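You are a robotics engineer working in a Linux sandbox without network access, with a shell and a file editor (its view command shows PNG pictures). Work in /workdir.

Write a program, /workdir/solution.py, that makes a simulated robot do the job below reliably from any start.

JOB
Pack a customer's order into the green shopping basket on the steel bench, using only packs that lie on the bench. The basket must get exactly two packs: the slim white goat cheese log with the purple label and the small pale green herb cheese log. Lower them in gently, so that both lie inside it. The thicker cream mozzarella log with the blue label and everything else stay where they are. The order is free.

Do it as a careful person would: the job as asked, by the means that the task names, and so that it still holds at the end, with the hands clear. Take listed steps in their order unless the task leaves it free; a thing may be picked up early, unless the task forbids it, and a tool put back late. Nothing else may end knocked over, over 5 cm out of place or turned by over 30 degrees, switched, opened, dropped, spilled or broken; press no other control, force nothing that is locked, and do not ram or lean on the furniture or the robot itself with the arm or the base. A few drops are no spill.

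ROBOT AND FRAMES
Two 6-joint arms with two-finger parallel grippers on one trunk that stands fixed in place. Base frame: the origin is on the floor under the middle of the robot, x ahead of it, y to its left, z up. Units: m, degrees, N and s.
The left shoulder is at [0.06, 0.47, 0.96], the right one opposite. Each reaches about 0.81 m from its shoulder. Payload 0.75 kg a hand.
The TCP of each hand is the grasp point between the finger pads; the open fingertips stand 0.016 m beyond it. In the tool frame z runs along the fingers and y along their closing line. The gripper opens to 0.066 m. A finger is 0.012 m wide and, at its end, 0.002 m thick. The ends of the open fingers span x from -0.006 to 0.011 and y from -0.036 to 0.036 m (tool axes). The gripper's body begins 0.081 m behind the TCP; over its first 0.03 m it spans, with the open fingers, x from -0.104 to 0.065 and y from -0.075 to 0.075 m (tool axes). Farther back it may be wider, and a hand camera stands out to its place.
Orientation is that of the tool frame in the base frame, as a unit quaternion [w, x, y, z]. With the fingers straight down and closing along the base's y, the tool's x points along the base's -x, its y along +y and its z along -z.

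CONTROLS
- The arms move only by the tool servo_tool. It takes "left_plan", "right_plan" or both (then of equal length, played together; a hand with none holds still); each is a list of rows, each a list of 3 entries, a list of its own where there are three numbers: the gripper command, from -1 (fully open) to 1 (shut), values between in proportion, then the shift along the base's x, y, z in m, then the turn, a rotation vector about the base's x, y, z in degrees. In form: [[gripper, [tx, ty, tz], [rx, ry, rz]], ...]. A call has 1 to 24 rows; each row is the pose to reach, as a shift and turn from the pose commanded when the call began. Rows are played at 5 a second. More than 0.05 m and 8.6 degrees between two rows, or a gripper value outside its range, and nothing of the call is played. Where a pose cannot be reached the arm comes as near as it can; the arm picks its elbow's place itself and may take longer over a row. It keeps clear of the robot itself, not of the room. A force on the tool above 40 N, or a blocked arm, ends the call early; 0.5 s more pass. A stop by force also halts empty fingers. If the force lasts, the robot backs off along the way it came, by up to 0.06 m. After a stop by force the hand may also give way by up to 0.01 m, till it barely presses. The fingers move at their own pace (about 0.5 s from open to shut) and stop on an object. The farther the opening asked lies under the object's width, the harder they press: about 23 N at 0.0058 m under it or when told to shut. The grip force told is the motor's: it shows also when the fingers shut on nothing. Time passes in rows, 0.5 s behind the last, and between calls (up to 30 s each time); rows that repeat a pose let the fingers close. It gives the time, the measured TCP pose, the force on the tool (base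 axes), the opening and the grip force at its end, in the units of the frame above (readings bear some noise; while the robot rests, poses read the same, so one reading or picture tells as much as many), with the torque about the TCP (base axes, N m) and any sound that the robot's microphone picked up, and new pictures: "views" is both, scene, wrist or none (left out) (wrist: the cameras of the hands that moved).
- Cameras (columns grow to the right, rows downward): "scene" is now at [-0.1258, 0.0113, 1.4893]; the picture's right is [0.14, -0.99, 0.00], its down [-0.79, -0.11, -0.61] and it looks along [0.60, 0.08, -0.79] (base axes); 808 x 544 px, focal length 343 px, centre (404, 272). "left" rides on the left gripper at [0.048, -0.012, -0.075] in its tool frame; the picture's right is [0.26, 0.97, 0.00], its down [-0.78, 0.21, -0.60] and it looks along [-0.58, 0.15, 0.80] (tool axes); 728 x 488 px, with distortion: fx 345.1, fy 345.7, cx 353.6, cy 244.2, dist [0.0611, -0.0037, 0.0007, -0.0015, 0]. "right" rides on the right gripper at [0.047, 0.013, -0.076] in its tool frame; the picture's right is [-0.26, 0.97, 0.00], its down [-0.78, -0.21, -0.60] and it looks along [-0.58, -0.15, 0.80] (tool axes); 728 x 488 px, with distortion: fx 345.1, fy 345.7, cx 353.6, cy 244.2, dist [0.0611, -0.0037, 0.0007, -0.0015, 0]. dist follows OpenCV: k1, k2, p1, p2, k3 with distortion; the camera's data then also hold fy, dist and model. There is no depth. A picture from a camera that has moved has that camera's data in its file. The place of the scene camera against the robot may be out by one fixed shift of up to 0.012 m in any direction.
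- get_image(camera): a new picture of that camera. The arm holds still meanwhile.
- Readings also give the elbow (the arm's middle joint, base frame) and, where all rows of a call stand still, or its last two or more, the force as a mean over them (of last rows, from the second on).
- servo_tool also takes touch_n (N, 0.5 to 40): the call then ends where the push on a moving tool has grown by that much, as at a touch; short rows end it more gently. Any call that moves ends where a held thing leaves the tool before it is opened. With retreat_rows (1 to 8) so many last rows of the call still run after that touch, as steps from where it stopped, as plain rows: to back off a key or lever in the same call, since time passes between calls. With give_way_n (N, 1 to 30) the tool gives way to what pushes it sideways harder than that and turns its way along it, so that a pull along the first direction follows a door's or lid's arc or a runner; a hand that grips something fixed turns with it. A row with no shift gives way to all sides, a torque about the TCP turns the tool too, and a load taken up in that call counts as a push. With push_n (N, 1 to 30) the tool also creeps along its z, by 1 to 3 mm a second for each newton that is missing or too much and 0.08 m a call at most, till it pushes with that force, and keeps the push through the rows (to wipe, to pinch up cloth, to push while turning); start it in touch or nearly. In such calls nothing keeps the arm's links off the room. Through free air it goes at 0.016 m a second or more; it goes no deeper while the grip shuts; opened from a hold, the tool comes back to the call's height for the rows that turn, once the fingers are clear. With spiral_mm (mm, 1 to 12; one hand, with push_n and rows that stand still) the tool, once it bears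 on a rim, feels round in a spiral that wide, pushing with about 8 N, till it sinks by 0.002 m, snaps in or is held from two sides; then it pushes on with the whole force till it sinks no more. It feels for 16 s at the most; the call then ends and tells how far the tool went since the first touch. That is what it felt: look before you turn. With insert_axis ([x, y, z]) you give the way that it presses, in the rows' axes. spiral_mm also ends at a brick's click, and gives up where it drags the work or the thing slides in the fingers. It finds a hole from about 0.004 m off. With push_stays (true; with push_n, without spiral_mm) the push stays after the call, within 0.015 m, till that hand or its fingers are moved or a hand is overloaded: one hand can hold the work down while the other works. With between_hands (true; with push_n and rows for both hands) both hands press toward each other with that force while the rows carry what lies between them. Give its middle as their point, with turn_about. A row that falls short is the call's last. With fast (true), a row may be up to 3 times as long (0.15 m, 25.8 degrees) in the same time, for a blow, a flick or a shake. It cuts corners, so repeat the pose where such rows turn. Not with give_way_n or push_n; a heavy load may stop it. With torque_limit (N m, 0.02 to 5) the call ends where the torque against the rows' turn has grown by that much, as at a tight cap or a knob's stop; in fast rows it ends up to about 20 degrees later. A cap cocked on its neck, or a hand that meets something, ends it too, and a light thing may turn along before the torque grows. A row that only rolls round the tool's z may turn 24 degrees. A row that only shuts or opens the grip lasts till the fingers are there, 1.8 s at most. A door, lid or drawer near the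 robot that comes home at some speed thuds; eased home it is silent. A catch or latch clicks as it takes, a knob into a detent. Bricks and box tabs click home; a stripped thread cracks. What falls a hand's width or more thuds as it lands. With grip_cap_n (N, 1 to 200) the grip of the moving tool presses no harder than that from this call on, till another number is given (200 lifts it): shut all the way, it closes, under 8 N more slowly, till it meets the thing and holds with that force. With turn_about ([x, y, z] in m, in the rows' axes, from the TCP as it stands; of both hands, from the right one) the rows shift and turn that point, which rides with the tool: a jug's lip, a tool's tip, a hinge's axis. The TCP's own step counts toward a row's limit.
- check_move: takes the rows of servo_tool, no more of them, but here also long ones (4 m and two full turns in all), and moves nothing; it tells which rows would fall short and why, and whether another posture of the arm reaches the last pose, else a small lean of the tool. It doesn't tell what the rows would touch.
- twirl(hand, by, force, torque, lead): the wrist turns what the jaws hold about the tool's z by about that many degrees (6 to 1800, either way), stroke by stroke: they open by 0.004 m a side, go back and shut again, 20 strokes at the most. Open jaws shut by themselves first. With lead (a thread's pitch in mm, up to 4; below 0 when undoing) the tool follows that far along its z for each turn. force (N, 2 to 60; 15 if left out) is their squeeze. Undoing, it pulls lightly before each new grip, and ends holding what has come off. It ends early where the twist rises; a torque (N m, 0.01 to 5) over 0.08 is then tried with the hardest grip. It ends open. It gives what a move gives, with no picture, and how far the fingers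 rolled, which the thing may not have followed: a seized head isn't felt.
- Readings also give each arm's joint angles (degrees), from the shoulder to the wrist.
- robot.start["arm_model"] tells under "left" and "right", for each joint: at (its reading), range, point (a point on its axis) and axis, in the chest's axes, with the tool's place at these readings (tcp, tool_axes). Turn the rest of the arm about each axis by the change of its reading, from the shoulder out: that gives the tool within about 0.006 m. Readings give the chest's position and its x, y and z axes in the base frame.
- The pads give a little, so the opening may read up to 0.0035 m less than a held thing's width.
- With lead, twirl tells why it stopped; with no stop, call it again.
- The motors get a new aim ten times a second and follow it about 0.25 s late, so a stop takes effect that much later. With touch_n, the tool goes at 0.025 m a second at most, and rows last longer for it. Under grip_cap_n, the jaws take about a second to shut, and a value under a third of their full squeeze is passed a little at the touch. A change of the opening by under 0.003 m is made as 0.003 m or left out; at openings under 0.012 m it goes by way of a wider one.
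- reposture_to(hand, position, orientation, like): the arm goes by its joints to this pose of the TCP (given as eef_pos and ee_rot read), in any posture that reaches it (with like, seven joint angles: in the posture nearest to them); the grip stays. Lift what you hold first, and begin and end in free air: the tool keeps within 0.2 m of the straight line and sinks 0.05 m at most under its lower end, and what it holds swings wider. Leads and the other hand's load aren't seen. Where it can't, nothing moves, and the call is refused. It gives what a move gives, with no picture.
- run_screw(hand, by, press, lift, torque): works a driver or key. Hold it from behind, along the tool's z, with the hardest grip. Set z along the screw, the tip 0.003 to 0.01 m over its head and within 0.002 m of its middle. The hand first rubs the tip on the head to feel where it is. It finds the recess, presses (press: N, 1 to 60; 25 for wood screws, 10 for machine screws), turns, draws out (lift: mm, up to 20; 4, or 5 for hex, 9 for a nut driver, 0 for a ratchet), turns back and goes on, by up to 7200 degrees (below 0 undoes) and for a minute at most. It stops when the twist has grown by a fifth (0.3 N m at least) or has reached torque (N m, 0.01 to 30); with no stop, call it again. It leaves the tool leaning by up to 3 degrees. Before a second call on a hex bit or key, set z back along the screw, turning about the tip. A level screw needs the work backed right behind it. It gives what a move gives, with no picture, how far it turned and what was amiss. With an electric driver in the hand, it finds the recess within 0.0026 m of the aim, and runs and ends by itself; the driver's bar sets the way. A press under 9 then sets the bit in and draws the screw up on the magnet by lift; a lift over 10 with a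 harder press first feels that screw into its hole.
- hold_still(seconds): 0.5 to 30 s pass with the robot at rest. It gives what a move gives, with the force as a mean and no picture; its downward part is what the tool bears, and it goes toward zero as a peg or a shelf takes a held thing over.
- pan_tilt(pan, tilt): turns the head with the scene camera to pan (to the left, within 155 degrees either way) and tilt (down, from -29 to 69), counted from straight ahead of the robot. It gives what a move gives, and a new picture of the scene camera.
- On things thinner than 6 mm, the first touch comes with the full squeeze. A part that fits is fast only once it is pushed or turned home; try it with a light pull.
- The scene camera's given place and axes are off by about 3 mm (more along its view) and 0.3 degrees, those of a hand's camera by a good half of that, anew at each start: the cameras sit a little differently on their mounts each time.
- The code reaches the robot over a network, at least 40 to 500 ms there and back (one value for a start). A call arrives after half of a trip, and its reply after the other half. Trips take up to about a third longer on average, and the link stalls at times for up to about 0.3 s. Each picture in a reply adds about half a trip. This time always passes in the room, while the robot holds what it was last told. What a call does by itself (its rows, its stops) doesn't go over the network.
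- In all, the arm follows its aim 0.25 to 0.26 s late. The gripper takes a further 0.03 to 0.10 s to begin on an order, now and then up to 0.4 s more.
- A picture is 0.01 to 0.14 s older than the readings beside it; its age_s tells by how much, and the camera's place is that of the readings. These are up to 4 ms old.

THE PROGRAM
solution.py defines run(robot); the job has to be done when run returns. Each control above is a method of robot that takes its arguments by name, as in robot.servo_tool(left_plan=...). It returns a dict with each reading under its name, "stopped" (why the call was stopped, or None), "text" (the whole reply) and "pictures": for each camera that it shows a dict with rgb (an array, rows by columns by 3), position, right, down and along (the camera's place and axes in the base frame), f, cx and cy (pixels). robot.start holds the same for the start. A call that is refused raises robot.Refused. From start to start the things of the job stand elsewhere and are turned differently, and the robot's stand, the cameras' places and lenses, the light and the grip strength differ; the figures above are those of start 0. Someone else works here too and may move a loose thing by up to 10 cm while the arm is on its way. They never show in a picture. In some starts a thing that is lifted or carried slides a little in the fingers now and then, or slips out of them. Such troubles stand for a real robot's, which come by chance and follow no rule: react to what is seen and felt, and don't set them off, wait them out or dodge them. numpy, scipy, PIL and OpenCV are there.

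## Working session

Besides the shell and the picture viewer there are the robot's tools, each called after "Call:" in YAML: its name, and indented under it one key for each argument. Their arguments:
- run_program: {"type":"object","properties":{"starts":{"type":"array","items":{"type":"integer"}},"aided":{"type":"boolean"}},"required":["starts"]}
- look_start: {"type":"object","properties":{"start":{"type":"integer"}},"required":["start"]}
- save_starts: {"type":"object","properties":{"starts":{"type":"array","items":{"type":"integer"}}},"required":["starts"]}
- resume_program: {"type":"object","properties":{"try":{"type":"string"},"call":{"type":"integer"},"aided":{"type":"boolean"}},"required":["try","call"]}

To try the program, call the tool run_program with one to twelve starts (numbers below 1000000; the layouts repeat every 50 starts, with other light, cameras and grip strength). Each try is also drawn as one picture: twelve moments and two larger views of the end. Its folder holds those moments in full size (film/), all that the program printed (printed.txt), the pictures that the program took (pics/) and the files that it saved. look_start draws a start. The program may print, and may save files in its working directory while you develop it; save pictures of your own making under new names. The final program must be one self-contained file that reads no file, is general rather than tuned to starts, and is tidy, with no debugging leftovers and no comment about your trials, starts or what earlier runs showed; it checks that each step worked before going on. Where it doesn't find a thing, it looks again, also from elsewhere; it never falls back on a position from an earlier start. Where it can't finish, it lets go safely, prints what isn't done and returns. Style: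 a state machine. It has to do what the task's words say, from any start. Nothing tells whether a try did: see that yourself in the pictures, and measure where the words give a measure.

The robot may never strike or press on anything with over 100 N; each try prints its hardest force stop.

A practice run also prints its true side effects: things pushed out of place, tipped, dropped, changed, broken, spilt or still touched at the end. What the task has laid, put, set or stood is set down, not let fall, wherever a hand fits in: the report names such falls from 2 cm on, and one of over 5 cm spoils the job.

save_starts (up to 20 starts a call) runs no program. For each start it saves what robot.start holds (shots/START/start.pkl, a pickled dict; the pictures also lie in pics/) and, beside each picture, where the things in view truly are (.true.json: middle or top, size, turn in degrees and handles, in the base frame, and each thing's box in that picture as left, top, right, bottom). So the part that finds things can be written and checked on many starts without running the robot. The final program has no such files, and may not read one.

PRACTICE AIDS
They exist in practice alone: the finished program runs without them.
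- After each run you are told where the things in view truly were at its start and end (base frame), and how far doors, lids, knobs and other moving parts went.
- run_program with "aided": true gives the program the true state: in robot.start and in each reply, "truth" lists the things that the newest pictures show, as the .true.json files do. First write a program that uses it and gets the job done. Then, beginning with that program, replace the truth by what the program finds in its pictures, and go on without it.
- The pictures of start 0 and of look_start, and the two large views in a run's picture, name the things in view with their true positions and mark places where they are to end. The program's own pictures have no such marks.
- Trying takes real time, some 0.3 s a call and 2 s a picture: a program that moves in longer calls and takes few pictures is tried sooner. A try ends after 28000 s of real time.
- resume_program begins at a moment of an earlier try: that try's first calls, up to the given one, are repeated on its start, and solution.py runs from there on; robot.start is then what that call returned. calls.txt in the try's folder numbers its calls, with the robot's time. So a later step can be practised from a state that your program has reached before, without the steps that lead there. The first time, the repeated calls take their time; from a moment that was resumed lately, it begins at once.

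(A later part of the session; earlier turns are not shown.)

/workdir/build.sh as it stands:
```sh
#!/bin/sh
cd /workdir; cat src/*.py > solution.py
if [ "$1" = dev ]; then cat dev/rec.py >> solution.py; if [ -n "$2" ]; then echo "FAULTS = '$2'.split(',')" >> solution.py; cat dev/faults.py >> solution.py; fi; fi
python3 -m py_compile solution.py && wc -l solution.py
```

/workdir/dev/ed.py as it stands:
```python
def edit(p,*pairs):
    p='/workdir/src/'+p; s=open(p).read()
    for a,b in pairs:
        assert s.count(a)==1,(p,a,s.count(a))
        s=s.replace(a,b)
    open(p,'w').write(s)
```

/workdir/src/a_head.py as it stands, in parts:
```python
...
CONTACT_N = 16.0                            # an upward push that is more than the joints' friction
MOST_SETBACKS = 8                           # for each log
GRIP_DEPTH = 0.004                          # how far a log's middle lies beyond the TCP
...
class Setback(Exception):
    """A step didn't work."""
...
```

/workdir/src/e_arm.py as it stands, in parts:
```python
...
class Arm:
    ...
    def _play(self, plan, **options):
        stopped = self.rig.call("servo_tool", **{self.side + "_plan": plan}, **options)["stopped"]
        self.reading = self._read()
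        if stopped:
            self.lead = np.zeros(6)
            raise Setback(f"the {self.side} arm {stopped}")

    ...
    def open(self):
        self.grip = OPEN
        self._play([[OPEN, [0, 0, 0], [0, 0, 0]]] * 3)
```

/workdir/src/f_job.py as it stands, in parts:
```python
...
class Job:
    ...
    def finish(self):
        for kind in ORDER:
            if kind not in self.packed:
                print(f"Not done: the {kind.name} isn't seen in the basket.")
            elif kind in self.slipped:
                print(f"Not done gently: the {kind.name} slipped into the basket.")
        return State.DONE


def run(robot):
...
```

```bash
cd /workdir && cat src/c1_camera.py src/c2_edges.py
```

```text
# -------------------------------------------------------------------------------------- cameras

class View:
    """A picture, and its camera as carried by the head or by an arm with fingers that far open."""

    def __init__(self, picture, carrier, opening=FULL_OPENING):
        self.rgb, self.carrier, self.opening = np.ascontiguousarray(picture["rgb"]), carrier, opening
        self.focal = np.array([picture["f"], picture.get("fy", picture["f"])])
        self.centre = np.array([picture["cx"], picture["cy"]])
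        self.distortion = np.array(picture.get("dist", np.zeros(5)), float)
        axes = np.array([picture["right"], picture["down"], picture["along"]]).T
        self.given = frame(picture["position"], Rotation.from_matrix(axes).as_rotvec())

    @property
    def pose(self):
        return self.carrier.camera_pose(self, self.carrier.errors)

    def project(self, points, pose=None):
        """The pixels of points; those behind the camera fall far outside the picture."""
        local = transform(np.linalg.inv(self.pose if pose is None else pose), points)
        x, y = np.moveaxis(local[..., :2] / np.maximum(local[..., 2:], 1e-3), -1, 0)
        k1, k2, p1, p2, _ = self.distortion
        square = np.minimum(x * x + y * y, 4)
        radial = 1 + square * (k1 + square * k2)
        bent = np.stack([x * radial + 2 * p1 * x * y + p2 * (square + 2 * x * x),
                         y * radial + 2 * p2 * x * y + p1 * (square + 2 * y * y)], -1)
        return np.where(local[..., 2:] > 1e-3, bent * self.focal + self.centre, -1e4)

    def rays(self, pixels):
        """Unit vectors through pixels, in the camera's axes."""
        flat = (np.asarray(pixels, float) - self.centre) / self.focal
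        flat = cv2.undistortPoints(flat.reshape(-1, 1, 2), np.eye(3), self.distortion).reshape(-1, 2)
        rays = np.c_[flat, np.ones(len(flat))]
        return rays / np.linalg.norm(rays, axis=1, keepdims=True)

    def silhouette(self, points):
        """The clear pixels within the outline of points."""
        mask = np.zeros(self.clear.shape, np.uint8)
        cv2.fillConvexPoly(mask, cv2.convexHull(np.round(self.project(points)).astype(np.int32)), 1)
        return (mask > 0) & self.clear

    @cached_property
    def features(self):
        """Rays and descriptors of the picture's distinctive spots."""
        grey = cv2.cvtColor(self.rgb, cv2.COLOR_RGB2GRAY)
        sift = cv2.SIFT_create(nfeatures=1800, contrastThreshold=0.015, enable_precise_upscale=True)
        spots, descriptors = sift.detectAndCompute(grey, self.clear.astype(np.uint8))
        if len(spots) < 2:
            return np.zeros((0, 3)), np.zeros((0, 128), np.float32)
        return self.rays([s.pt for s in spots]), np.sqrt(descriptors / (descriptors.sum(1, keepdims=True) + 1e-6))

    @cached_property
    def clear(self):
        """The pixels that the hand's own fingers don't cover."""
        return self.carrier.clear_pixels(self)

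    @cached_property
    def usable(self):
        """One for the clear pixels away from the picture's border, else zero."""
        return cv2.erode(self.clear.astype(np.float32), np.ones((7, 7)), borderValue=0)

    @cached_property
    def smooth(self):
        return cv2.GaussianBlur(self.rgb.astype(np.float32), (0, 0), 0.8)

    @cached_property
    def green(self):
        red, green, blue = np.moveaxis(self.smooth, -1, 0)
        return ramp((green - np.maximum(red, blue)) / (green + 8), 0.03, 0.33)

    @cached_property
    def dark(self):
        return ramp(self.smooth.max(-1), 170, 110)

    @cached_property
    def lit(self):
        """The clear pixels that are brighter than most, but neither blown out nor the basket's."""
        level = self.smooth.mean(-1)
        shown = self.clear & (self.smooth.max(-1) < 250) & (self.green < 0.2)
        return shown & (level >= np.median(level[shown])) if shown.any() else self.clear

    @cached_property
    def tints(self):
        """The logarithms of red and blue over green, with the picture's colour cast taken out."""
        tones = np.log(self.smooth + 8)
        tints = tones[..., ::2] - tones[..., 1:2]
        return tints - np.clip(np.median(tints[self.lit], axis=0), -0.08, 0.08)

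    @cached_property
    def labels(self):
        """For each kind of log, how much each pixel looks like its label."""
        def likeness(tint):
            x, y = tint / np.hypot(*tint)
            along, across = self.tints @ (x, y) / np.hypot(*tint), np.abs(self.tints @ (-y, x))
            return (ramp(along, 0.5, 0.7) * ramp(along, 2, 1.7) * ramp(across, 0.13, 0.08)).astype(np.float32)

        return {kind: likeness(np.array(kind.label_tint)) for kind in KINDS}

    @cached_property
    def pale(self):
        """How much each pixel looks like a log's bare wrapper."""
        bright = self.smooth.mean(-1) / np.percentile(self.smooth[self.clear].mean(-1), 90)
        tinted = np.linalg.norm((self.tints - (0, -0.07)) * (1, 0.55), axis=-1)
        return (ramp(bright, 0.35, 0.5) * ramp(tinted, 0.15, 0.1)).astype(np.float32)

    @cached_property
    def marks(self):
        """How much each pixel looks like print: darker than what is around it."""
        grey = cv2.GaussianBlur(cv2.cvtColor(self.rgb, cv2.COLOR_RGB2GRAY).astype(np.float32), (0, 0), 2.5)
        paper = cv2.GaussianBlur(cv2.medianBlur(grey.round().astype(np.uint8), 41).astype(np.float32), (0, 0), 4)
        return cv2.GaussianBlur(ramp((grey + 8) / (paper + 8), 1, 0.9), (0, 0), 1.5) * self.usable

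    @cached_property
    def creases(self):
        """The tensor xx, xy, yy of sharp edges, which soft shadows lack; its trace is one on a clear edge."""
        tones = np.sqrt(self.smooth + 20)
        sharp, soft = (np.array(np.gradient(cv2.GaussianBlur(tones, (0, 0), blur), axis=(0, 1))) for blur in (0.7, 2.6))
        fine = sharp - soft
        dy, dx = fine * np.clip((fine * sharp).sum((0, 3)) / ((fine * fine).sum((0, 3)) + 1e-9), 0, 1)[..., None]
        tensor = cv2.GaussianBlur(np.dstack([(dx * dx).sum(-1), (dx * dy).sum(-1), (dy * dy).sum(-1)]), (0, 0), 0.8)
        energy = tensor[..., 0] + tensor[..., 2] + 1e-9
        grain = max(np.percentile(energy[self.lit], 25), 1.5e-4)
        beyond_grain = np.maximum(1 - 6 * grain / energy, 0)
        return tensor * (beyond_grain / (cv2.dilate(energy, np.ones((5, 5))) + 5 * grain))[..., None]

    @cached_property
    def busy(self):
        return cv2.GaussianBlur(cv2.dilate(self.creases[..., 0] + self.creases[..., 2], np.ones((3, 3))), (0, 0), 1)


# ---------------------------------------------------------------------------- fitting to pictures

def sample(image, pixels):
    """An image's values at pixels, and zero outside it."""
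    shape = pixels.shape[:-1] + image.shape[2:]
    if not pixels.size:
        return np.zeros(shape)
    flat = np.clip(pixels, -1e4, 1e4).astype(np.float32).reshape(-1, pixels.shape[-2], 2)
    return cv2.remap(image, flat, None, cv2.INTER_LINEAR, borderMode=cv2.BORDER_CONSTANT).reshape(shape)


def level_grid(low, high, cell, z):
    x, y = np.meshgrid(np.arange(low[0], high[0], cell), np.arange(low[1], high[1], cell), indexing="ij")
    return vector(x, y, z)


def band(distance, middle, half_width):
    """Weights that sum to one, for the cells at about that distance."""
    weights = np.maximum(1 - np.abs(distance - middle) / half_width, 0)
    return weights / weights.sum()


def best_placements(grid, maps, stencil, radius, count):
    """The level poses, at least a radius within a grid, where a stencil matches maps best.

    stencil(along, across, yaw) gives weights for each map, for cells within the radius.
    """
    cell = grid[1, 0, 0] - grid[0, 0, 0]
    reach = round(radius / cell)
    x, y = np.mgrid[-reach:reach + 1, -reach:reach + 1] * cell
    yaws = np.arange(0, np.pi, cell / radius * 1.8)
    scores = np.zeros(yaws.shape + maps[0].shape, np.float32)
    for score, yaw in zip(scores, yaws):
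        along, across = x * np.cos(yaw) + y * np.sin(yaw), y * np.cos(yaw) - x * np.sin(yaw)
        for layer, weights in zip(maps, stencil(along, across, yaw)):
            score += cv2.filter2D(layer, -1, weights.astype(np.float32), borderType=cv2.BORDER_CONSTANT)
    best = scores.max(0)
    peaks = np.argwhere(best == cv2.dilate(best, np.ones((7, 7))))
    peaks = peaks[((peaks >= reach) & (peaks < np.subtract(best.shape, reach))).all(1)]
    peaks = peaks[np.argsort(-best[tuple(peaks.T)])[:count]]
    return [frame(grid[i, j], (0, 0, yaws[scores[:, i, j].argmax()])) for i, j in peaks]


def outward_normals(pixels, inner):
    """Unit normals of a closed line of pixels, pointing away from inner pixels."""
    tangents = np.roll(pixels, -1, 0) - np.roll(pixels, 1, 0)
    normals = tangents[:, ::-1] * (1, -1) / (np.linalg.norm(tangents, axis=1, keepdims=True) + 1e-9)
    return normals * np.sign(((pixels - inner) * normals).sum(1, keepdims=True))


def improved(scaled, misses):
    """One Gauss-Newton step, for parameters and misses that are both scaled to a spread of one."""
    units, miss = np.eye(len(scaled)), misses(scaled)
    slopes = np.stack([(misses(scaled + 1e-3 * unit) - miss) / 1e-3 for unit in units], 1)
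    return scaled - np.linalg.lstsq(np.vstack([slopes, units]), np.r_[miss, scaled], rcond=None)[0]


class Edges:
    """The edges that a view shows within reach of a thing's outline."""

    def __init__(self, view, thing, reach):
        self.view = view
        self.points, self.normals = thing.outline(view)
        points = transform(thing.pose, self.points)
        pixels = view.project(points)
        scale = view.focal[0] / np.linalg.norm(points - origin(view.pose), axis=1)
        steps = np.linspace(-1, 1, 25)[:, None]
        found = thing.edge_strength(view, pixels + (steps * reach * scale)[..., None] * self.normals, self.normals)
        found = found * sample(view.usable, pixels) * (1 - 0.6 * steps ** 2)
        step = steps[found.argmax(0), 0]
        self.strength = found.max(0)
        self.targets = pixels + (step * reach * scale)[:, None] * self.normals
        self.weights = self.strength / (1 + 4 * step ** 2) / max(reach / 2, 0.002) / scale

    def misses(self, pose, camera=None):
        pixels = self.view.project(transform(pose, self.points), camera)
        return ((pixels - self.targets) * self.normals).sum(1) * self.weights


def fitted(thing, views, spread, reaches):
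    """The thing moved so that its outline runs along edges; spread is how far it may shift and turn."""
    scaled = np.zeros(6)

    def posed(p):
        return thing.pose @ frame(*np.split(p * spread, 2))

    for reach in reaches:
        found = [(Edges(view, replace(thing, pose=posed(scaled)), reach), view.pose) for view in views]
        scaled = improved(scaled, lambda p: np.concatenate([edges.misses(posed(p), eye) for edges, eye in found]))
    return replace(thing, pose=posed(scaled))


def support(thing, views, reach=0.004):
    """How well edges confirm the shown part of a thing's outline, from 0 to 1."""
    return np.concatenate([np.zeros(5)] + [Edges(view, thing, reach).strength for view in views]).mean()


def find_basket(view):
    """The basket in a picture from above, or None."""
    def stencil(along, across, _):
        distance = rounded_box_distance(along, across, *HANDLE_HALF, HANDLE_BEND)
        return [band(distance, -0.018, 0.012) - band(distance, 0.002, 0.01)]

    grid = level_grid((-0.05, -0.7), (1.05, 0.7), 0.005, HANDLE_Z)
    maps = [sample(view.green, view.project(grid))]
    baskets = [fitted(Basket(shift(z=-HANDLE_Z) @ pose), [view], BASKET_SPREAD, (0.02, 0.015, 0.01, 0.006, 0.004))
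               for pose in best_placements(grid, maps, stencil, 0.26, 5)]
    basket = max(baskets, key=lambda basket: support(basket, [view]))
    return Basket(shift(z=-basket.pose[2, 3]) @ basket.pose) if support(basket, [view]) > 0.48 else None


def matched_rays(first, second, most=60):
    """Pairs of rays of two views toward the same spots."""
    (rays_a, a), (rays_b, b) = first.features, second.features
    if min(len(a), len(b)) < 2:
        return np.zeros((0, 2, 3))
    distance = np.sqrt(np.maximum(2 - 2 * a @ b.T, 0))
    nearest = distance.argmin(1)
    best, second_best = np.partition(distance, 1, axis=1)[:, :2].T
    ratio = best / (second_best + 1e-6)
    good = np.flatnonzero((ratio < 0.8) & (distance.argmin(0)[nearest] == np.arange(len(a))))
    good = good[np.argsort(ratio[good])][:most]
    return np.stack([rays_a[good], rays_b[nearest[good]]], 1)


def calibrate(views, basket):
    """Fit the errors of the cameras' carriers, so that all views agree on spots and on the basket.

    Gives the basket, and for the carrier that has fewest the number of rays that meet their partners.
    """
    carriers = list(dict.fromkeys(view.carrier for view in views))
    spreads = [carrier.spread for carrier in carriers] + [BASKET_SPREAD * (1, 1, 0, 0, 0, 1)]
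    spread, cuts = np.concatenate(spreads), np.cumsum([len(part) for part in spreads])[:-1]
    pairs = {(i, j): matched_rays(views[i], views[j]) for i, j in combinations(range(len(views)), 2)
             if np.linalg.norm(origin(views[i].given) - origin(views[j].given)) > 0.04}
    index = np.concatenate([np.tile(pair, (len(rays), 1)) for pair, rays in pairs.items()])
    rays = np.concatenate(list(pairs.values()))

    def unpacked(scaled):
        *errors, move = np.split(scaled * spread, cuts)
        errors = dict(zip(carriers, errors))
        cameras = np.array([view.carrier.camera_pose(view, errors[view.carrier]) for view in views])
        return errors, cameras, basket.pose @ frame(move[:3], move[3:])

    def ray_misses(cameras):
        a, b = np.einsum("nkij,nkj->kni", cameras[index, :3, :3], rays)
        base = origin(cameras[index[:, 1]]) - origin(cameras[index[:, 0]])
        across_a, across_b = np.cross(base, a), np.cross(base, b)
        return (across_a * b).sum(1) / np.sqrt((across_a ** 2 + across_b ** 2).sum(1))

    def misses(scaled):
        _, cameras, pose = unpacked(scaled)
        return np.concatenate([weights * ray_misses(cameras)]
                              + [edges.misses(pose, camera) for edges, camera in zip(found, cameras)])

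    scaled = np.zeros(len(spread))
    for tolerance, reach in CALIBRATION_STAGES:
        errors, cameras, pose = unpacked(scaled)
        for carrier in carriers:
            carrier.errors = errors[carrier]
        weights = 0.5 / tolerance / (1 + (ray_misses(cameras) / tolerance) ** 2)
        found = [Edges(view, Basket(pose), reach) for view in views] if reach else []
        scaled = improved(scaled, misses)
    meeting = np.bincount(index[np.abs(ray_misses(cameras)) < 0.3 * DEG].ravel(), minlength=len(views))
    return Basket(pose), min(meeting[[view.carrier is carrier for view in views]].sum() for carrier in carriers)
```

```bash
cd /workdir && cat src/c3_logs.py src/d_plan.py
```

```text
def log_placements(view, kind, floor_z, low, high):
    """Rough poses of log-like outlines on a level floor, with their middles within bounds."""
    def stencil(along, across, _):
        distance = rounded_box_distance(along, across, kind.length / 2, kind.width / 2 + 0.002, 0.008)
        middle = np.maximum(rounded_box_distance(along, across, 0.025, kind.width / 2, 0.005), 0)
        return band(distance, 0, 0.007) - band(distance, 0.017, 0.008), 1.5 * band(middle, 0, 0.015)

    radius = 0.105
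    fine = level_grid(np.subtract(low, radius), np.add(high, radius), 0.0015, floor_z + kind.height / 2)
    pixels = view.project(fine)
    usable = sample(view.usable, pixels)
    busy = cv2.dilate(sample(view.busy, pixels), np.ones((3, 3))) * usable + 0.3 * (1 - usable)
    label = sample(view.labels[kind], pixels) * usable
    return best_placements(fine[::2, ::2], [busy[::2, ::2], label[::2, ::2]], stencil, radius, 8)


@dataclass
class Sighting:
    """A log fitted to a view, with the evidence for it."""
    log: Log
    outline: float          # how well edges confirm each of its sides
    pale: float             # the shares of its silhouette that look like bare wrapper,
    own: float              # like its own label, where that belongs,
    foreign: float          # and like any label that doesn't belong there

    @classmethod
    def near(cls, log, view, spread=LOG_SPREAD):
        log = fitted(log, [view], spread, (0.016, 0.012, 0.008, 0.006, 0.004))
        edges = Edges(view, log, 0.005)
        x, y = edges.points[:, 0] / (log.kind.length / 2 - 0.004), edges.points[:, 1]
        sides = [x > 1, x < -1, (np.abs(x) < 1) & (y > 0), (np.abs(x) < 1) & (y < 0)]
        outline = np.prod([edges.strength[side].mean() if side.sum() >= 5 else 0.25 for side in sides]) ** 0.25
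        whole, middle = (view.silhouette(transform(log.pose, np.clip(log.wrapper * 0.92, -reach, reach)))
                         for reach in (np.inf, LABEL_REACH))
        area = whole.sum() + 50
        foreign = max(view.labels[kind][whole & ~middle if kind == log.kind else whole].sum() for kind in KINDS)
        return cls(log, outline, view.pale[whole].sum() / area, view.labels[log.kind][middle].sum() / area,
                   foreign / area)

    @property
    def labelled(self):
        return self.own > 0.015 and self.own > 4 * self.foreign

    @property
    def rating(self):
        """Above zero where the evidence is enough."""
        if self.pale + self.own < 0.82 or self.foreign > max(0.008, self.own / 4):
            return self.outline - 1
        return self.outline - (0.3 if self.labelled else 0.34)


def sight_logs(view, kind, spot, radius, floor_z, expected=None):
    """Sightings of a kind of log on a level floor around a spot, the best first."""
    low, high = np.maximum(spot[:2] - radius, BENCH_LOW), np.minimum(spot[:2] + radius, BENCH_HIGH)
    poses = log_placements(view, kind, floor_z, low, high) + ([expected.pose] if expected else [])
    sightings = [Sighting.near(Log(kind, pose, on_edge), view) for pose in poses for on_edge in (False, True)]
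    for log in [s.log for s in sorted(sightings, key=lambda s: -s.rating)[:2]]:
        sightings += [Sighting.near(replace(log, pose=log.pose @ shift(x=along)), view) for along in (-0.02, 0, 0.02)]
    return sorted((s for s in sightings if s.rating > 0), key=lambda s: -s.rating)


class Print:
    """The print on a log's wrapper, as one view shows it."""

    def __init__(self, kind, pose, view):
        face = log_face(kind) * (1, 1, np.sign(origin(np.linalg.inv(pose) @ view.pose)[2]))
        pixels = view.project(transform(pose, face))
        shown = sample(view.usable, pixels) > 0.99
        self.points, self.marks = face[shown], self._marks(view, pixels[shown])

    @staticmethod
    def _marks(view, pixels):
        marks = sample(view.marks, pixels)
        marks = marks - marks.mean(-1, keepdims=True)
        return marks / (np.linalg.norm(marks, axis=-1, keepdims=True) + 1e-6)

    def likeness(self, poses, view):
        """How well another view shows the same print, for each pose of the log."""
        return self._marks(view, view.project(transform(poses, self.points))) @ self.marks

    def stays_at(self, pose, view):
        """Whether another view shows the print at a pose, rather than farther along the log."""
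        along, across = np.mgrid[-0.1:0.101:0.002, -0.004:0.005:0.002].reshape(2, -1)
        return abs(along[self.likeness(pose @ shift(along, across), view).argmax()]) < 0.015


class Hold:
    """How a log sits in a hand: at a pose in the tool's frame, with its length along the pads.

    Slides and pivots are followed by the print on its wrapper, from a view taken as the fingers shut.
    """

    def __init__(self, kind, pose, view):
        pitch, roll = np.arctan(-pose[2, 0] / pose[0, 0]), -np.arcsin(pose[1, 2] * np.sign(pose[2, 2]))
        self.pose = frame(origin(pose) * (1, 0, 1), (0, pitch, 0)) @ turn(x=roll)
        self.print = Print(kind, self._tool(view) @ self.pose, view)
        self.lost = False

    @staticmethod
    def _tool(view):
        return view.pose @ np.linalg.inv(view.carrier.mount)

    def update(self, view):
        pose = self.pose
        for steps in 0.002 * np.mgrid[-4:5, -12:14, -6:7], 0.0007 * np.mgrid[-3:4, -3:4, -3:4]:
            x, z, pivot = steps.reshape(3, -1)
            poses = shift(x, 0, z) @ turn(y=25 * pivot) @ pose
            likeness = self.print.likeness(self._tool(view) @ poses, view)
            best = np.argmax(likeness - 20 * (x * x + pivot * pivot) - 10 * z * z)
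            pose = poses[best]
        self.lost = likeness[best] < 0.4
        if not self.lost:
            self.pose = pose

    @property
    def loose(self):
        return self.lost or self.pose[2, 3] > LOOSE_DEPTH


# ------------------------------------------------------------------------------------- planning

def search(cost, bounds, rounds):
    """The best parameters within bounds, for a cost that takes one row for each parameter."""
    return differential_evolution(cost, bounds, popsize=14, maxiter=rounds, tol=1e-4, seed=0, polish=False,
                                  vectorized=True, updating="deferred").x


def crowding(clearance, least):
    """The cost of a clearance: steep below the least that is wanted, and slight up to 2 cm more."""
    return 6 * np.maximum(least - clearance, 0) + 5 * np.maximum(least + 0.02 - clearance, 0) ** 2


def grasp_pose(flip, pitch, roll, aside):
    """The tool's pose in a log's frame, aside of its middle toward the camera, with both tips off the floor."""
    depth = GRIP_DEPTH + np.maximum(FINGER_SPAN * np.abs(np.sin(roll)) - 0.006, 0)
    return turn(z=np.pi * flip) @ shift(x=-aside) @ turn(x=roll) @ turn(y=np.pi + pitch) @ shift(z=-depth)


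class Planner:
    """Finds tool poses and paths for one arm and one log, either beside the basket or inside it."""

    def __init__(self, arm, kind, room, neighbours):
        self.arm, self.kind, self.room, self.neighbours = arm, kind, room, neighbours
        half = np.array([kind.length, kind.width, kind.height / 2]) / 2
        self.log_points = edge_points([(-half, half)], 0.05)

    def clearances(self, poses, held):
        """Those of hand, forearm and held log to the basket, that to other logs, and the joints' excess."""
        hand, forearm, excess = self.arm.body_points(poses)
        log = transform(poses @ held, self.log_points)
        to_logs = np.min([other.distance(np.concatenate([hand, log], -2)).min(-1) for other in self.neighbours]
                         + [np.ones_like(excess)], axis=0)
        return self.room(hand).min(-1), self.room(forearm).min(-1), self.room(log).min(-1), to_logs, excess

    def cost(self, poses, held):
        hand, forearm, log, to_logs, excess = self.clearances(poses, held)
        return (crowding(hand, 0.012) + crowding(forearm, 0.007) + crowding(log, 0.007)
                + 0.4 * crowding(to_logs, 0.004) + excess)

    def way_out(self, target, start, held):
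        """A path from a target pose straight to a start above it, and on in a bow up to carrying height."""
        share = np.linspace(0, 1, 13)[:, None]

        def paths(p):
            straight, bow = p[:4].T[..., None, :], p[4:].T[..., None, :]
            x, y, lean_x, lean_y = np.moveaxis(share * straight + 4 * share * (1 - share) * bow, -1, 0)
            return displaced(start, vector(x, y, share[:, 0] * (CARRY_Z - start[2, 3])), vector(lean_x, lean_y, 0))

        def cost(p):
            effort = 0.2 * (p[[0, 1, 4, 5]] ** 2).sum(0) + 0.01 * (p[[2, 3, 6, 7]] ** 2).sum(0)
            poses = paths(p)[:, 1:]
            over_rim = transform(poses[:, -1] @ held, self.log_points)[..., 2].min(-1) - BASKET_TOP_Z
            return self.cost(poses, held).sum(-1) / 3 + crowding(over_rim, 0.03) + effort

        bounds = [(-0.12, 0.12)] * 2 + [(-0.7, 0.7)] * 2 + [(-0.03, 0.03)] * 2 + [(-0.2, 0.2)] * 2
        path = paths(search(cost, bounds, 30))
        hand, forearm, _, _, excess = self.clearances(path, held)
        if min(hand.min(), forearm.min()) < 0.003 or excess.max() > 0.1:
            raise Setback("there is no room for the hand")
        return np.concatenate([target[None], path])

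    def grasp(self, log_pose, aside, failed):
        """The tool's pose in the log's frame that leaves the hand most room, and is unlike the failed poses.

        The hand's body keeps off the goods at the back; where a grasp has failed the fingers' linkage does too.
        """
        failed = [pose for pose in failed if np.linalg.norm(origin(pose) - origin(log_pose)) < 0.035]
        flip, pitch, roll = np.array(list(product((0, 1), np.arange(-40, 41, 5) * DEG, np.arange(-27, 28, 3) * DEG))).T
        grasps = grasp_pose(flip, pitch, roll, aside)
        poses, held = log_pose @ grasps, np.linalg.inv(grasps)
        twist = solve_joints(self.arm.shoulder, poses)[0][:, 5]
        body = transform(poses, HAND_POINTS[HAND_POINTS[:, 2] < (-0.03 if failed else -0.05)])
        to_goods = prism_distance(GOODS_X - body[..., 0], body[..., 2] - GOODS_TOP_Z).min(-1)
        cost = (self.cost(poses, held) + self.cost(poses @ shift(z=-HOVER), held) + 0.4 * crowding(to_goods, 0.004)
                + 0.04 * pitch ** 2 + 0.3 * roll ** 2 + 0.0003 * twist ** 2)
        for pose in failed:
            apart = np.c_[(origin(poses) - origin(pose)) / 0.03, rotation_between(pose, poses) / (15 * DEG)]
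            cost += 0.03 * np.exp(-(apart ** 2).sum(1))
        return grasps[np.argmin(cost)]


def plan_releases(site, loads, neighbours):
    """How to lay logs down on a site in turn: the cost of it all, and the tool's pose for the first.

    A load is an arm, a kind of log, and that log's pose in the tool's frame.
    """
    def outcome(p):
        lying, total, tools = list(neighbours), 0, []
        for (arm, kind, held), (x, y, yaw, lean_x, lean_y, gap) in zip(loads, np.split(p, len(loads))):
            spot = origin(site.pose @ shift(x, y, kind.height / 2 + gap))
            tool = hanging_pose(spot, yaw, vector(lean_x, lean_y, 0)) @ frame(-origin(held))
            log = tool @ held
            landed = Log(kind, log).landed(site.floor_z)
            tips = transform(tool, vector(0, (-FINGER_SPAN, FINGER_SPAN), FINGERTIP))[..., 2].min(-1)
            total = (total + Planner(arm, kind, site.room, lying).cost(tool, held)
                     + sum(crowding(landed.gap_to(other), 0.006) for other in lying)
                     + gap + 30 * gap ** 2 + 0.03 * log[..., 2, 0] ** 2 + 0.08 * log[..., 2, 1] ** 2
                     + 6 * np.maximum(site.floor_z + 0.002 - tips, 0)
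                     + 0.02 * np.linalg.norm(origin(tool) - arm.shoulder, axis=-1))
            lying.append(landed)
            tools.append(tool)
        return total, tools[0]

    bounds = ([(-half, half) for half in (*site.half, np.pi, 0.5, 0.5)] + [(0, 0.07)]) * len(loads)
    return outcome(search(lambda p: outcome(p)[0], bounds, 100 * len(loads)))


def plan_look(arm, target, room):
    """A tool pose at carrying height from which the hand's camera sees a spot well, between the fingers."""
    def poses(p):
        return hanging_pose(vector(*p[:3]), p[3], vector(p[4], p[5], 0))

    def cost(p):
        tool = poses(p)
        camera = tool @ arm.mount
        sight = target - origin(camera)
        distance = np.linalg.norm(sight, axis=-1)
        off_aim = 1 - (camera[:, :3, :3] @ BEST_SIGHT * sight).sum(-1) / distance
        blocked = crowding(room(target - np.linspace(0.1, 1, 20)[:, None] * sight[:, None]).min(-1), 0.04)
        joints, excess = solve_joints(arm.shoulder, tool)
        return (3 * off_aim + 0.3 * distance + 0.2 * sight[:, 2] / distance + 0.2 * blocked + 2 * excess
                + 0.03 * (p[4] ** 2 + p[5] ** 2) + 0.002 * joints[:, 5] ** 2)

    bounds = [(0.2, 0.55), (target[1] - 0.25, target[1] + 0.25), (CARRY_Z, 1.25), (-np.pi, np.pi)] + [(-0.6, 0.6)] * 2
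    return poses(search(cost, bounds, 50))


def plan_meeting(giver, taker, held):
    """The pose of a log, above the basket's rim, at which two hands can face each other on it."""
    def poses(p):
        x, y, z, yaw, tilt, roll = p
        return shift(x, y, z) @ turn(z=yaw) @ turn(x=giver.sign * np.pi / 2 + tilt) @ turn(z=roll)

    def cost(p):
        log = poses(p)
        total = 0.01 * log[:, 2, 0] ** 2 + 0.05 * p[3] ** 2 + 0.05 * p[4] ** 2 + 0.1 * p[2]
        for arm, tool in (giver, log @ np.linalg.inv(held)), (taker, facing_grasp(log, held)):
            for standoff in 0, STANDOFF:
                pose = tool @ shift(z=-standoff)
                hand, forearm, excess = arm.body_points(pose)
                joints = solve_joints(arm.shoulder, pose)[0]
                off_middle = (2 * joints - JOINT_LOW - JOINT_HIGH) / (JOINT_HIGH - JOINT_LOW)
                lowest = np.minimum(hand[..., 2].min(-1), forearm[..., 2].min(-1))
                total = total + excess + crowding(lowest - BASKET_TOP_Z, 0.04) + 0.02 * (off_middle ** 6).sum(-1)
        return total

    bounds = [(0.36, 0.5), (-0.06, 0.06), (1.14, 1.3), (-0.25, 0.25), (-0.25, 0.25), (-4, 4)]
    return poses(search(cost, bounds, 80))


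def facing_grasp(log_pose, held):
    """The pose of a second hand on a log, from the far side and back to back with the fingers that hold it."""
    middle, axis = origin(held), held[:3, 0]
    between = middle - axis * (middle[0] + HANDS_APART / 2) / axis[0]
    return log_pose @ np.linalg.inv(held) @ frame(between, (0, np.pi, 0)) @ shift(HANDS_APART / 2, 0, -GRIP_DEPTH)
```

```bash
cd /workdir && cat dev/rec.py dev/faults.py; ls runs | tail -14; cat runs/023_start112/printed.txt | head -40; sed -n 58,68p runs/023_start112/calls.txt
```

```text
# ---- development recorder (not part of the solution)
import pickle as _pickle, traceback as _tb
class Recorder:
    def __init__(self, robot):
        self._r = robot; self.start = dict(robot.start); self.Refused = robot.Refused; self.job = None
        if 'arm_model' not in self.start or 'left' not in self.start.get('pictures', {}):
            self.start = dict(robot.hold_still(seconds=0.5)); self.start['arm_model'] = {'left': {'point': [None, [0.06, 0.47, 0.0]]}, 'right': {'point': [None, [0.06, -0.47, 0.0]]}}
            self.start['pictures'] = {c: robot.get_image(camera=c)['pictures'][c] for c in SIDES}
        self.log = [('start', {}, self._slim(self.start))]
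    def _slim(self, d):
        d = dict(d); d['pictures'] = {c: dict(p, rgb=cv2.imencode('.png', p['rgb'], [cv2.IMWRITE_PNG_COMPRESSION, 1])[1]) for c, p in d.get('pictures', {}).items()}
        return d
    def snap(self):
        j = self.job
        if j is None: return {}
        way = None if j.arm.way is None else j.arm.way.copy()
        return dict(state=self.state.name, errors=[c.errors for c in (j.head, *j.arms)], basket=j.basket and j.basket.pose, kind=j.kind.name, arm=j.arm.side, held=j.hold and j.hold.pose,
                    logs={k.name: v.pose for k, v in j.logs.items()}, sighted=[k.name for k in j.sighted], way=way, target=None if way is None else way[0])
    def __getattr__(self, name):
        def f(**kw):
            s = self.snap(); d = getattr(self._r, name)(**kw); self.log.append((name, dict(kw, _job=s), self._slim(d)))
            return d
        return f
    def save(self): _pickle.dump(self.log, open('log.pkl', 'wb'))
def run(robot):
    rec = Recorder(robot); job = rec.job = Job(rec); state = State.SURVEY; trail = []
    def note(reason):
        print('[%d] %s' % (len(rec.log) - 1, str(reason)[:110]))
        if isinstance(reason, Exception) and not isinstance(reason, Setback): print(_tb.format_exc()[-700:])
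        job.setbacks[job.kind] += 1
    job.note_setback = note
    try:
        while state is not State.DONE:
            rec.state = state; trail.append('%s%d' % (state.name[:4].lower(), len(rec.log)))
            state = job.step(state)
    except Exception: print(_tb.format_exc()[-900:])
    finally:
        print(' '.join(t for t in trail if t[:4] in ('appr', 'hand', 'set_', 'rele', 'reco', 'fini')), 't=%.0f' % job.rig.reply['time']); rec.save()

# ---- development fault injection (not part of the solution)
_done = set()
def _once(key):
    if key in _done: return False
    _done.add(key); print('inject', key); return True
def _patch(cls, name, wrapper):
    old = getattr(cls, name); setattr(cls, name, lambda self, *a, **k: wrapper(old, self, *a, **k))
_J = []
_patch(Job, '__init__', lambda old, s, r: (_J.append(s), old(s, r))[1])
if 'loose' in FAULTS:
    _n = {}
    def _loose(s):
        k = _J[0].kind; _n[k] = _n.get(k, 0) + 1
        return s.pose[2, 3] > LOOSE_DEPTH or _n[k] == (1 if k is HERB else 2)
    Hold.loose = property(_loose)
if 'aside' in FAULTS:
    def _lower(old, s):
        if s.basket.contains(origin(s.arm.way[0])) and _once(('aside', s.kind.name)):
            if s.kind is HERB: s.arm.go_to_index(2)
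            raise Setback('injected')
        return old(s)
    _patch(Job, 'lower', _lower)
if 'hand' in FAULTS:
    def _shut(old, s, n):
        old(s, n)
        if s is not _J[0].arm and _once('hand'): raise Setback('injected')
    _patch(Arm, 'shut', _shut)
if 'basket' in FAULTS:
    def _carry(old, s):
        if _once(('basket', s.kind.name)): s.basket = Basket(displaced(s.basket.pose, (0.03, -0.02, 0), (0, 0, 0.1)))
        return old(s)
    _patch(Job, 'carry', _carry)
if 'calib' in FAULTS:
    def _cal(old, s):
        global FEWEST_RAYS
        FEWEST_RAYS = 100000 if _once('calib') else 100
        return old(s)
    _patch(Job, 'calibrate', _cal)
021_start106
022_start53
023_start105
023_start107
023_start108
023_start110
023_start112
023_start113
023_start114
023_start115
023_start116
023_start117
023_start118
023_start119
[61] the herb cheese log has slipped
[62] the left arm stopped in row 1 (right hand): the held thing left the tool; the commanded pose is now the measur
[126] the left arm stopped in row 6 (left hand): the held thing left the tool; the commanded pose is now the measure
appr46 reco62 reco63 appr76 rele104 appr112 reco127 appr137 rele165 fini173 t=301
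58 90.7 s servo_tool
59 90.7 s get_image
60 92.5 s servo_tool
61 92.6 s get_image
62 93.8 s servo_tool
63 95.0 s servo_tool
64 96.1 s servo_tool
65 98.1 s servo_tool
66 99.7 s servo_tool
67 103.2 s servo_tool
68 106.6 s servo_tool
```

```bash
cd /workdir && cat dev/ed.py && python3 - <<'E'
import sys; sys.path.insert(0,'dev')
from ed import edit
edit('src/e_arm.py', ('raise Setback(f"the {self.side} arm {stopped}")','raise Setback(f"a move {stopped}")'))
edit('src/f_job.py', ('''                print(f"Not done gently: the {kind.name} slipped into the basket.")
''','''                print(f"Not done gently: the {kind.name} slipped into the basket.")
        if self.arm.holds:
            print(f"Not done: the {self.arm.side} hand found no safe place to let go.")
'''))
edit('src/a_head.py', ('MOST_SETBACKS = 8                           #','MOST_SETBACKS = 10                          #'))
E
./build.sh && awk 'length>120{print FILENAME": "FNR": "length}' solution.py; python3 - <<'E'
import ast,re,collections
src=open('/workdir/solution.py').read()
t=ast.parse(src)
names=collections.Counter()
for n in ast.walk(t):
    if isinstance(n,ast.Name) and isinstance(n.ctx,ast.Load): names[n.id]+=1
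    if isinstance(n,ast.Attribute) and isinstance(n.ctx,ast.Load): names[n.attr]+=1
for n in ast.walk(t):
    if isinstance(n,(ast.FunctionDef,ast.ClassDef)) and not names[n.name]: print('def',n.name)
    if isinstance(n,ast.Name) and isinstance(n.ctx,ast.Store) and not names[n.id]: print('var',n.id,n.lineno)
    if isinstance(n,ast.Attribute) and isinstance(n.ctx,ast.Store) and not names[n.attr]: print('attr',n.attr,n.lineno)
    if isinstance(n,ast.alias) and not names[n.asname or n.name]: print('imp',n.name)
    if isinstance(n,ast.FunctionDef):
        used={x.id for x in ast.walk(n) if isinstance(x,ast.Name) and isinstance(x.ctx,ast.Load)}
        for a in n.args.args:
            if a.arg not in used and a.arg not in('self','_','cls'): print('arg',n.name,a.arg)
        for x in ast.walk(n):
            if isinstance(x,ast.Name) and isinstance(x.ctx,ast.Store) and x.id not in used and x.id!='_': print('local',n.name,x.id)
E
grep -n -i "start\b\|trial\|truth\|debug\|open(\|pickle" solution.py | head -40
```

```text
def edit(p,*pairs):
    p='/workdir/src/'+p; s=open(p).read()
    for a,b in pairs:
        assert s.count(a)==1,(p,a,s.count(a))
        s=s.replace(a,b)
    open(p,'w').write(s)
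1477 solution.py
local best_placements score
local best_placements score
def __init__
def __init__
def __init__
def __init__
def __init__
def __init__
def __init__
def __init__
def __init__
def survey
def choose
def approach
def hand_over
def carry
def set_aside
def release
def recover
def finish
var score 547
var _ 239
var _ 323
var _ 323
var _ 406
var score 550
var _ 666
var _ 858
var _ 858
var _ 1285
151:def rotation_between(start, end):
153:    return Rotation.from_matrix(end[..., :3, :3] @ np.swapaxes(start[..., :3, :3], -1, -2)).as_rotvec()
166:def straight_path(start, end, steps=12):
168:    return displaced(start, share * (origin(end) - origin(start)), share * rotation_between(start, end))
841:    def way_out(self, target, start, held):
842:        """A path from a target pose straight to a start above it, and on in a bow up to carrying height."""
848:            return displaced(start, vector(x, y, share[:, 0] * (CARRY_Z - start[2, 3])), vector(lean_x, lean_y, 0))
965:        self.robot, self.reply = robot, dict(robot.start)
1074:        start, poses = commands[0], displaced(commands[index], share * steps[index], share * turns[index])
1076:            shifts, turns = origin(rows) - origin(start), rotation_between(start, rows) / DEG
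1078:            start = rows[-1]
1085:        for start, end in zip(joints, joints[1:]):
1086:            for spot in np.linspace(start, end, 7)[1:]:
1087:                self.lead = np.clip(self.lead + (end - start), -FRICTION_LEAD, FRICTION_LEAD)
1142:        self.open()
1159:    def open(self):Traceback (most recent call last):
  File "<stdin>", line 3, in <module>
  File "/workdir/dev/ed.py", line 2, in edit
    p='/workdir/src/'+p; s=open(p).read()
                           ~~~~^^^
FileNotFoundError: [Errno 2] No such file or directory: '/workdir/src/src/e_arm.py'
```

```bash
cd /workdir && python3 - <<'E'
import sys; sys.path.insert(0,'dev')
from ed import edit
edit('e_arm.py', ('raise Setback(f"the {self.side} arm {stopped}")','raise Setback(f"a move {stopped}")'))
edit('f_job.py', ('''                print(f"Not done gently: the {kind.name} slipped into the basket.")
''','''                print(f"Not done gently: the {kind.name} slipped into the basket.")
        if self.arm.holds:
            print(f"Not done: the {self.arm.side} hand found no safe place to let go.")
'''))
edit('a_head.py', ('MOST_SETBACKS = 8                           #','MOST_SETBACKS = 10                          #'))
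E
./build.sh && awk 'length>120{print FILENAME": "FNR": "length}' solution.py; tail -22 solution.py; cp -r src old/src_final1
```

```text
1479 solution.py
                return State.SET_ASIDE
            self.hold = None
            if height > GENTLE_DROP:
                self.slipped.add(self.kind)
        self.arm.withdraw()
        return State.SEARCH if self.calibrated else State.SURVEY

    def finish(self):
        for kind in ORDER:
            if kind not in self.packed:
                print(f"Not done: the {kind.name} isn't seen in the basket.")
            elif kind in self.slipped:
                print(f"Not done gently: the {kind.name} slipped into the basket.")
        if self.arm.holds:
            print(f"Not done: the {self.arm.side} hand found no safe place to let go.")
        return State.DONE


def run(robot):
    job, state = Job(robot), State.SURVEY
    while state is not State.DONE:
        state = job.step(state)
```

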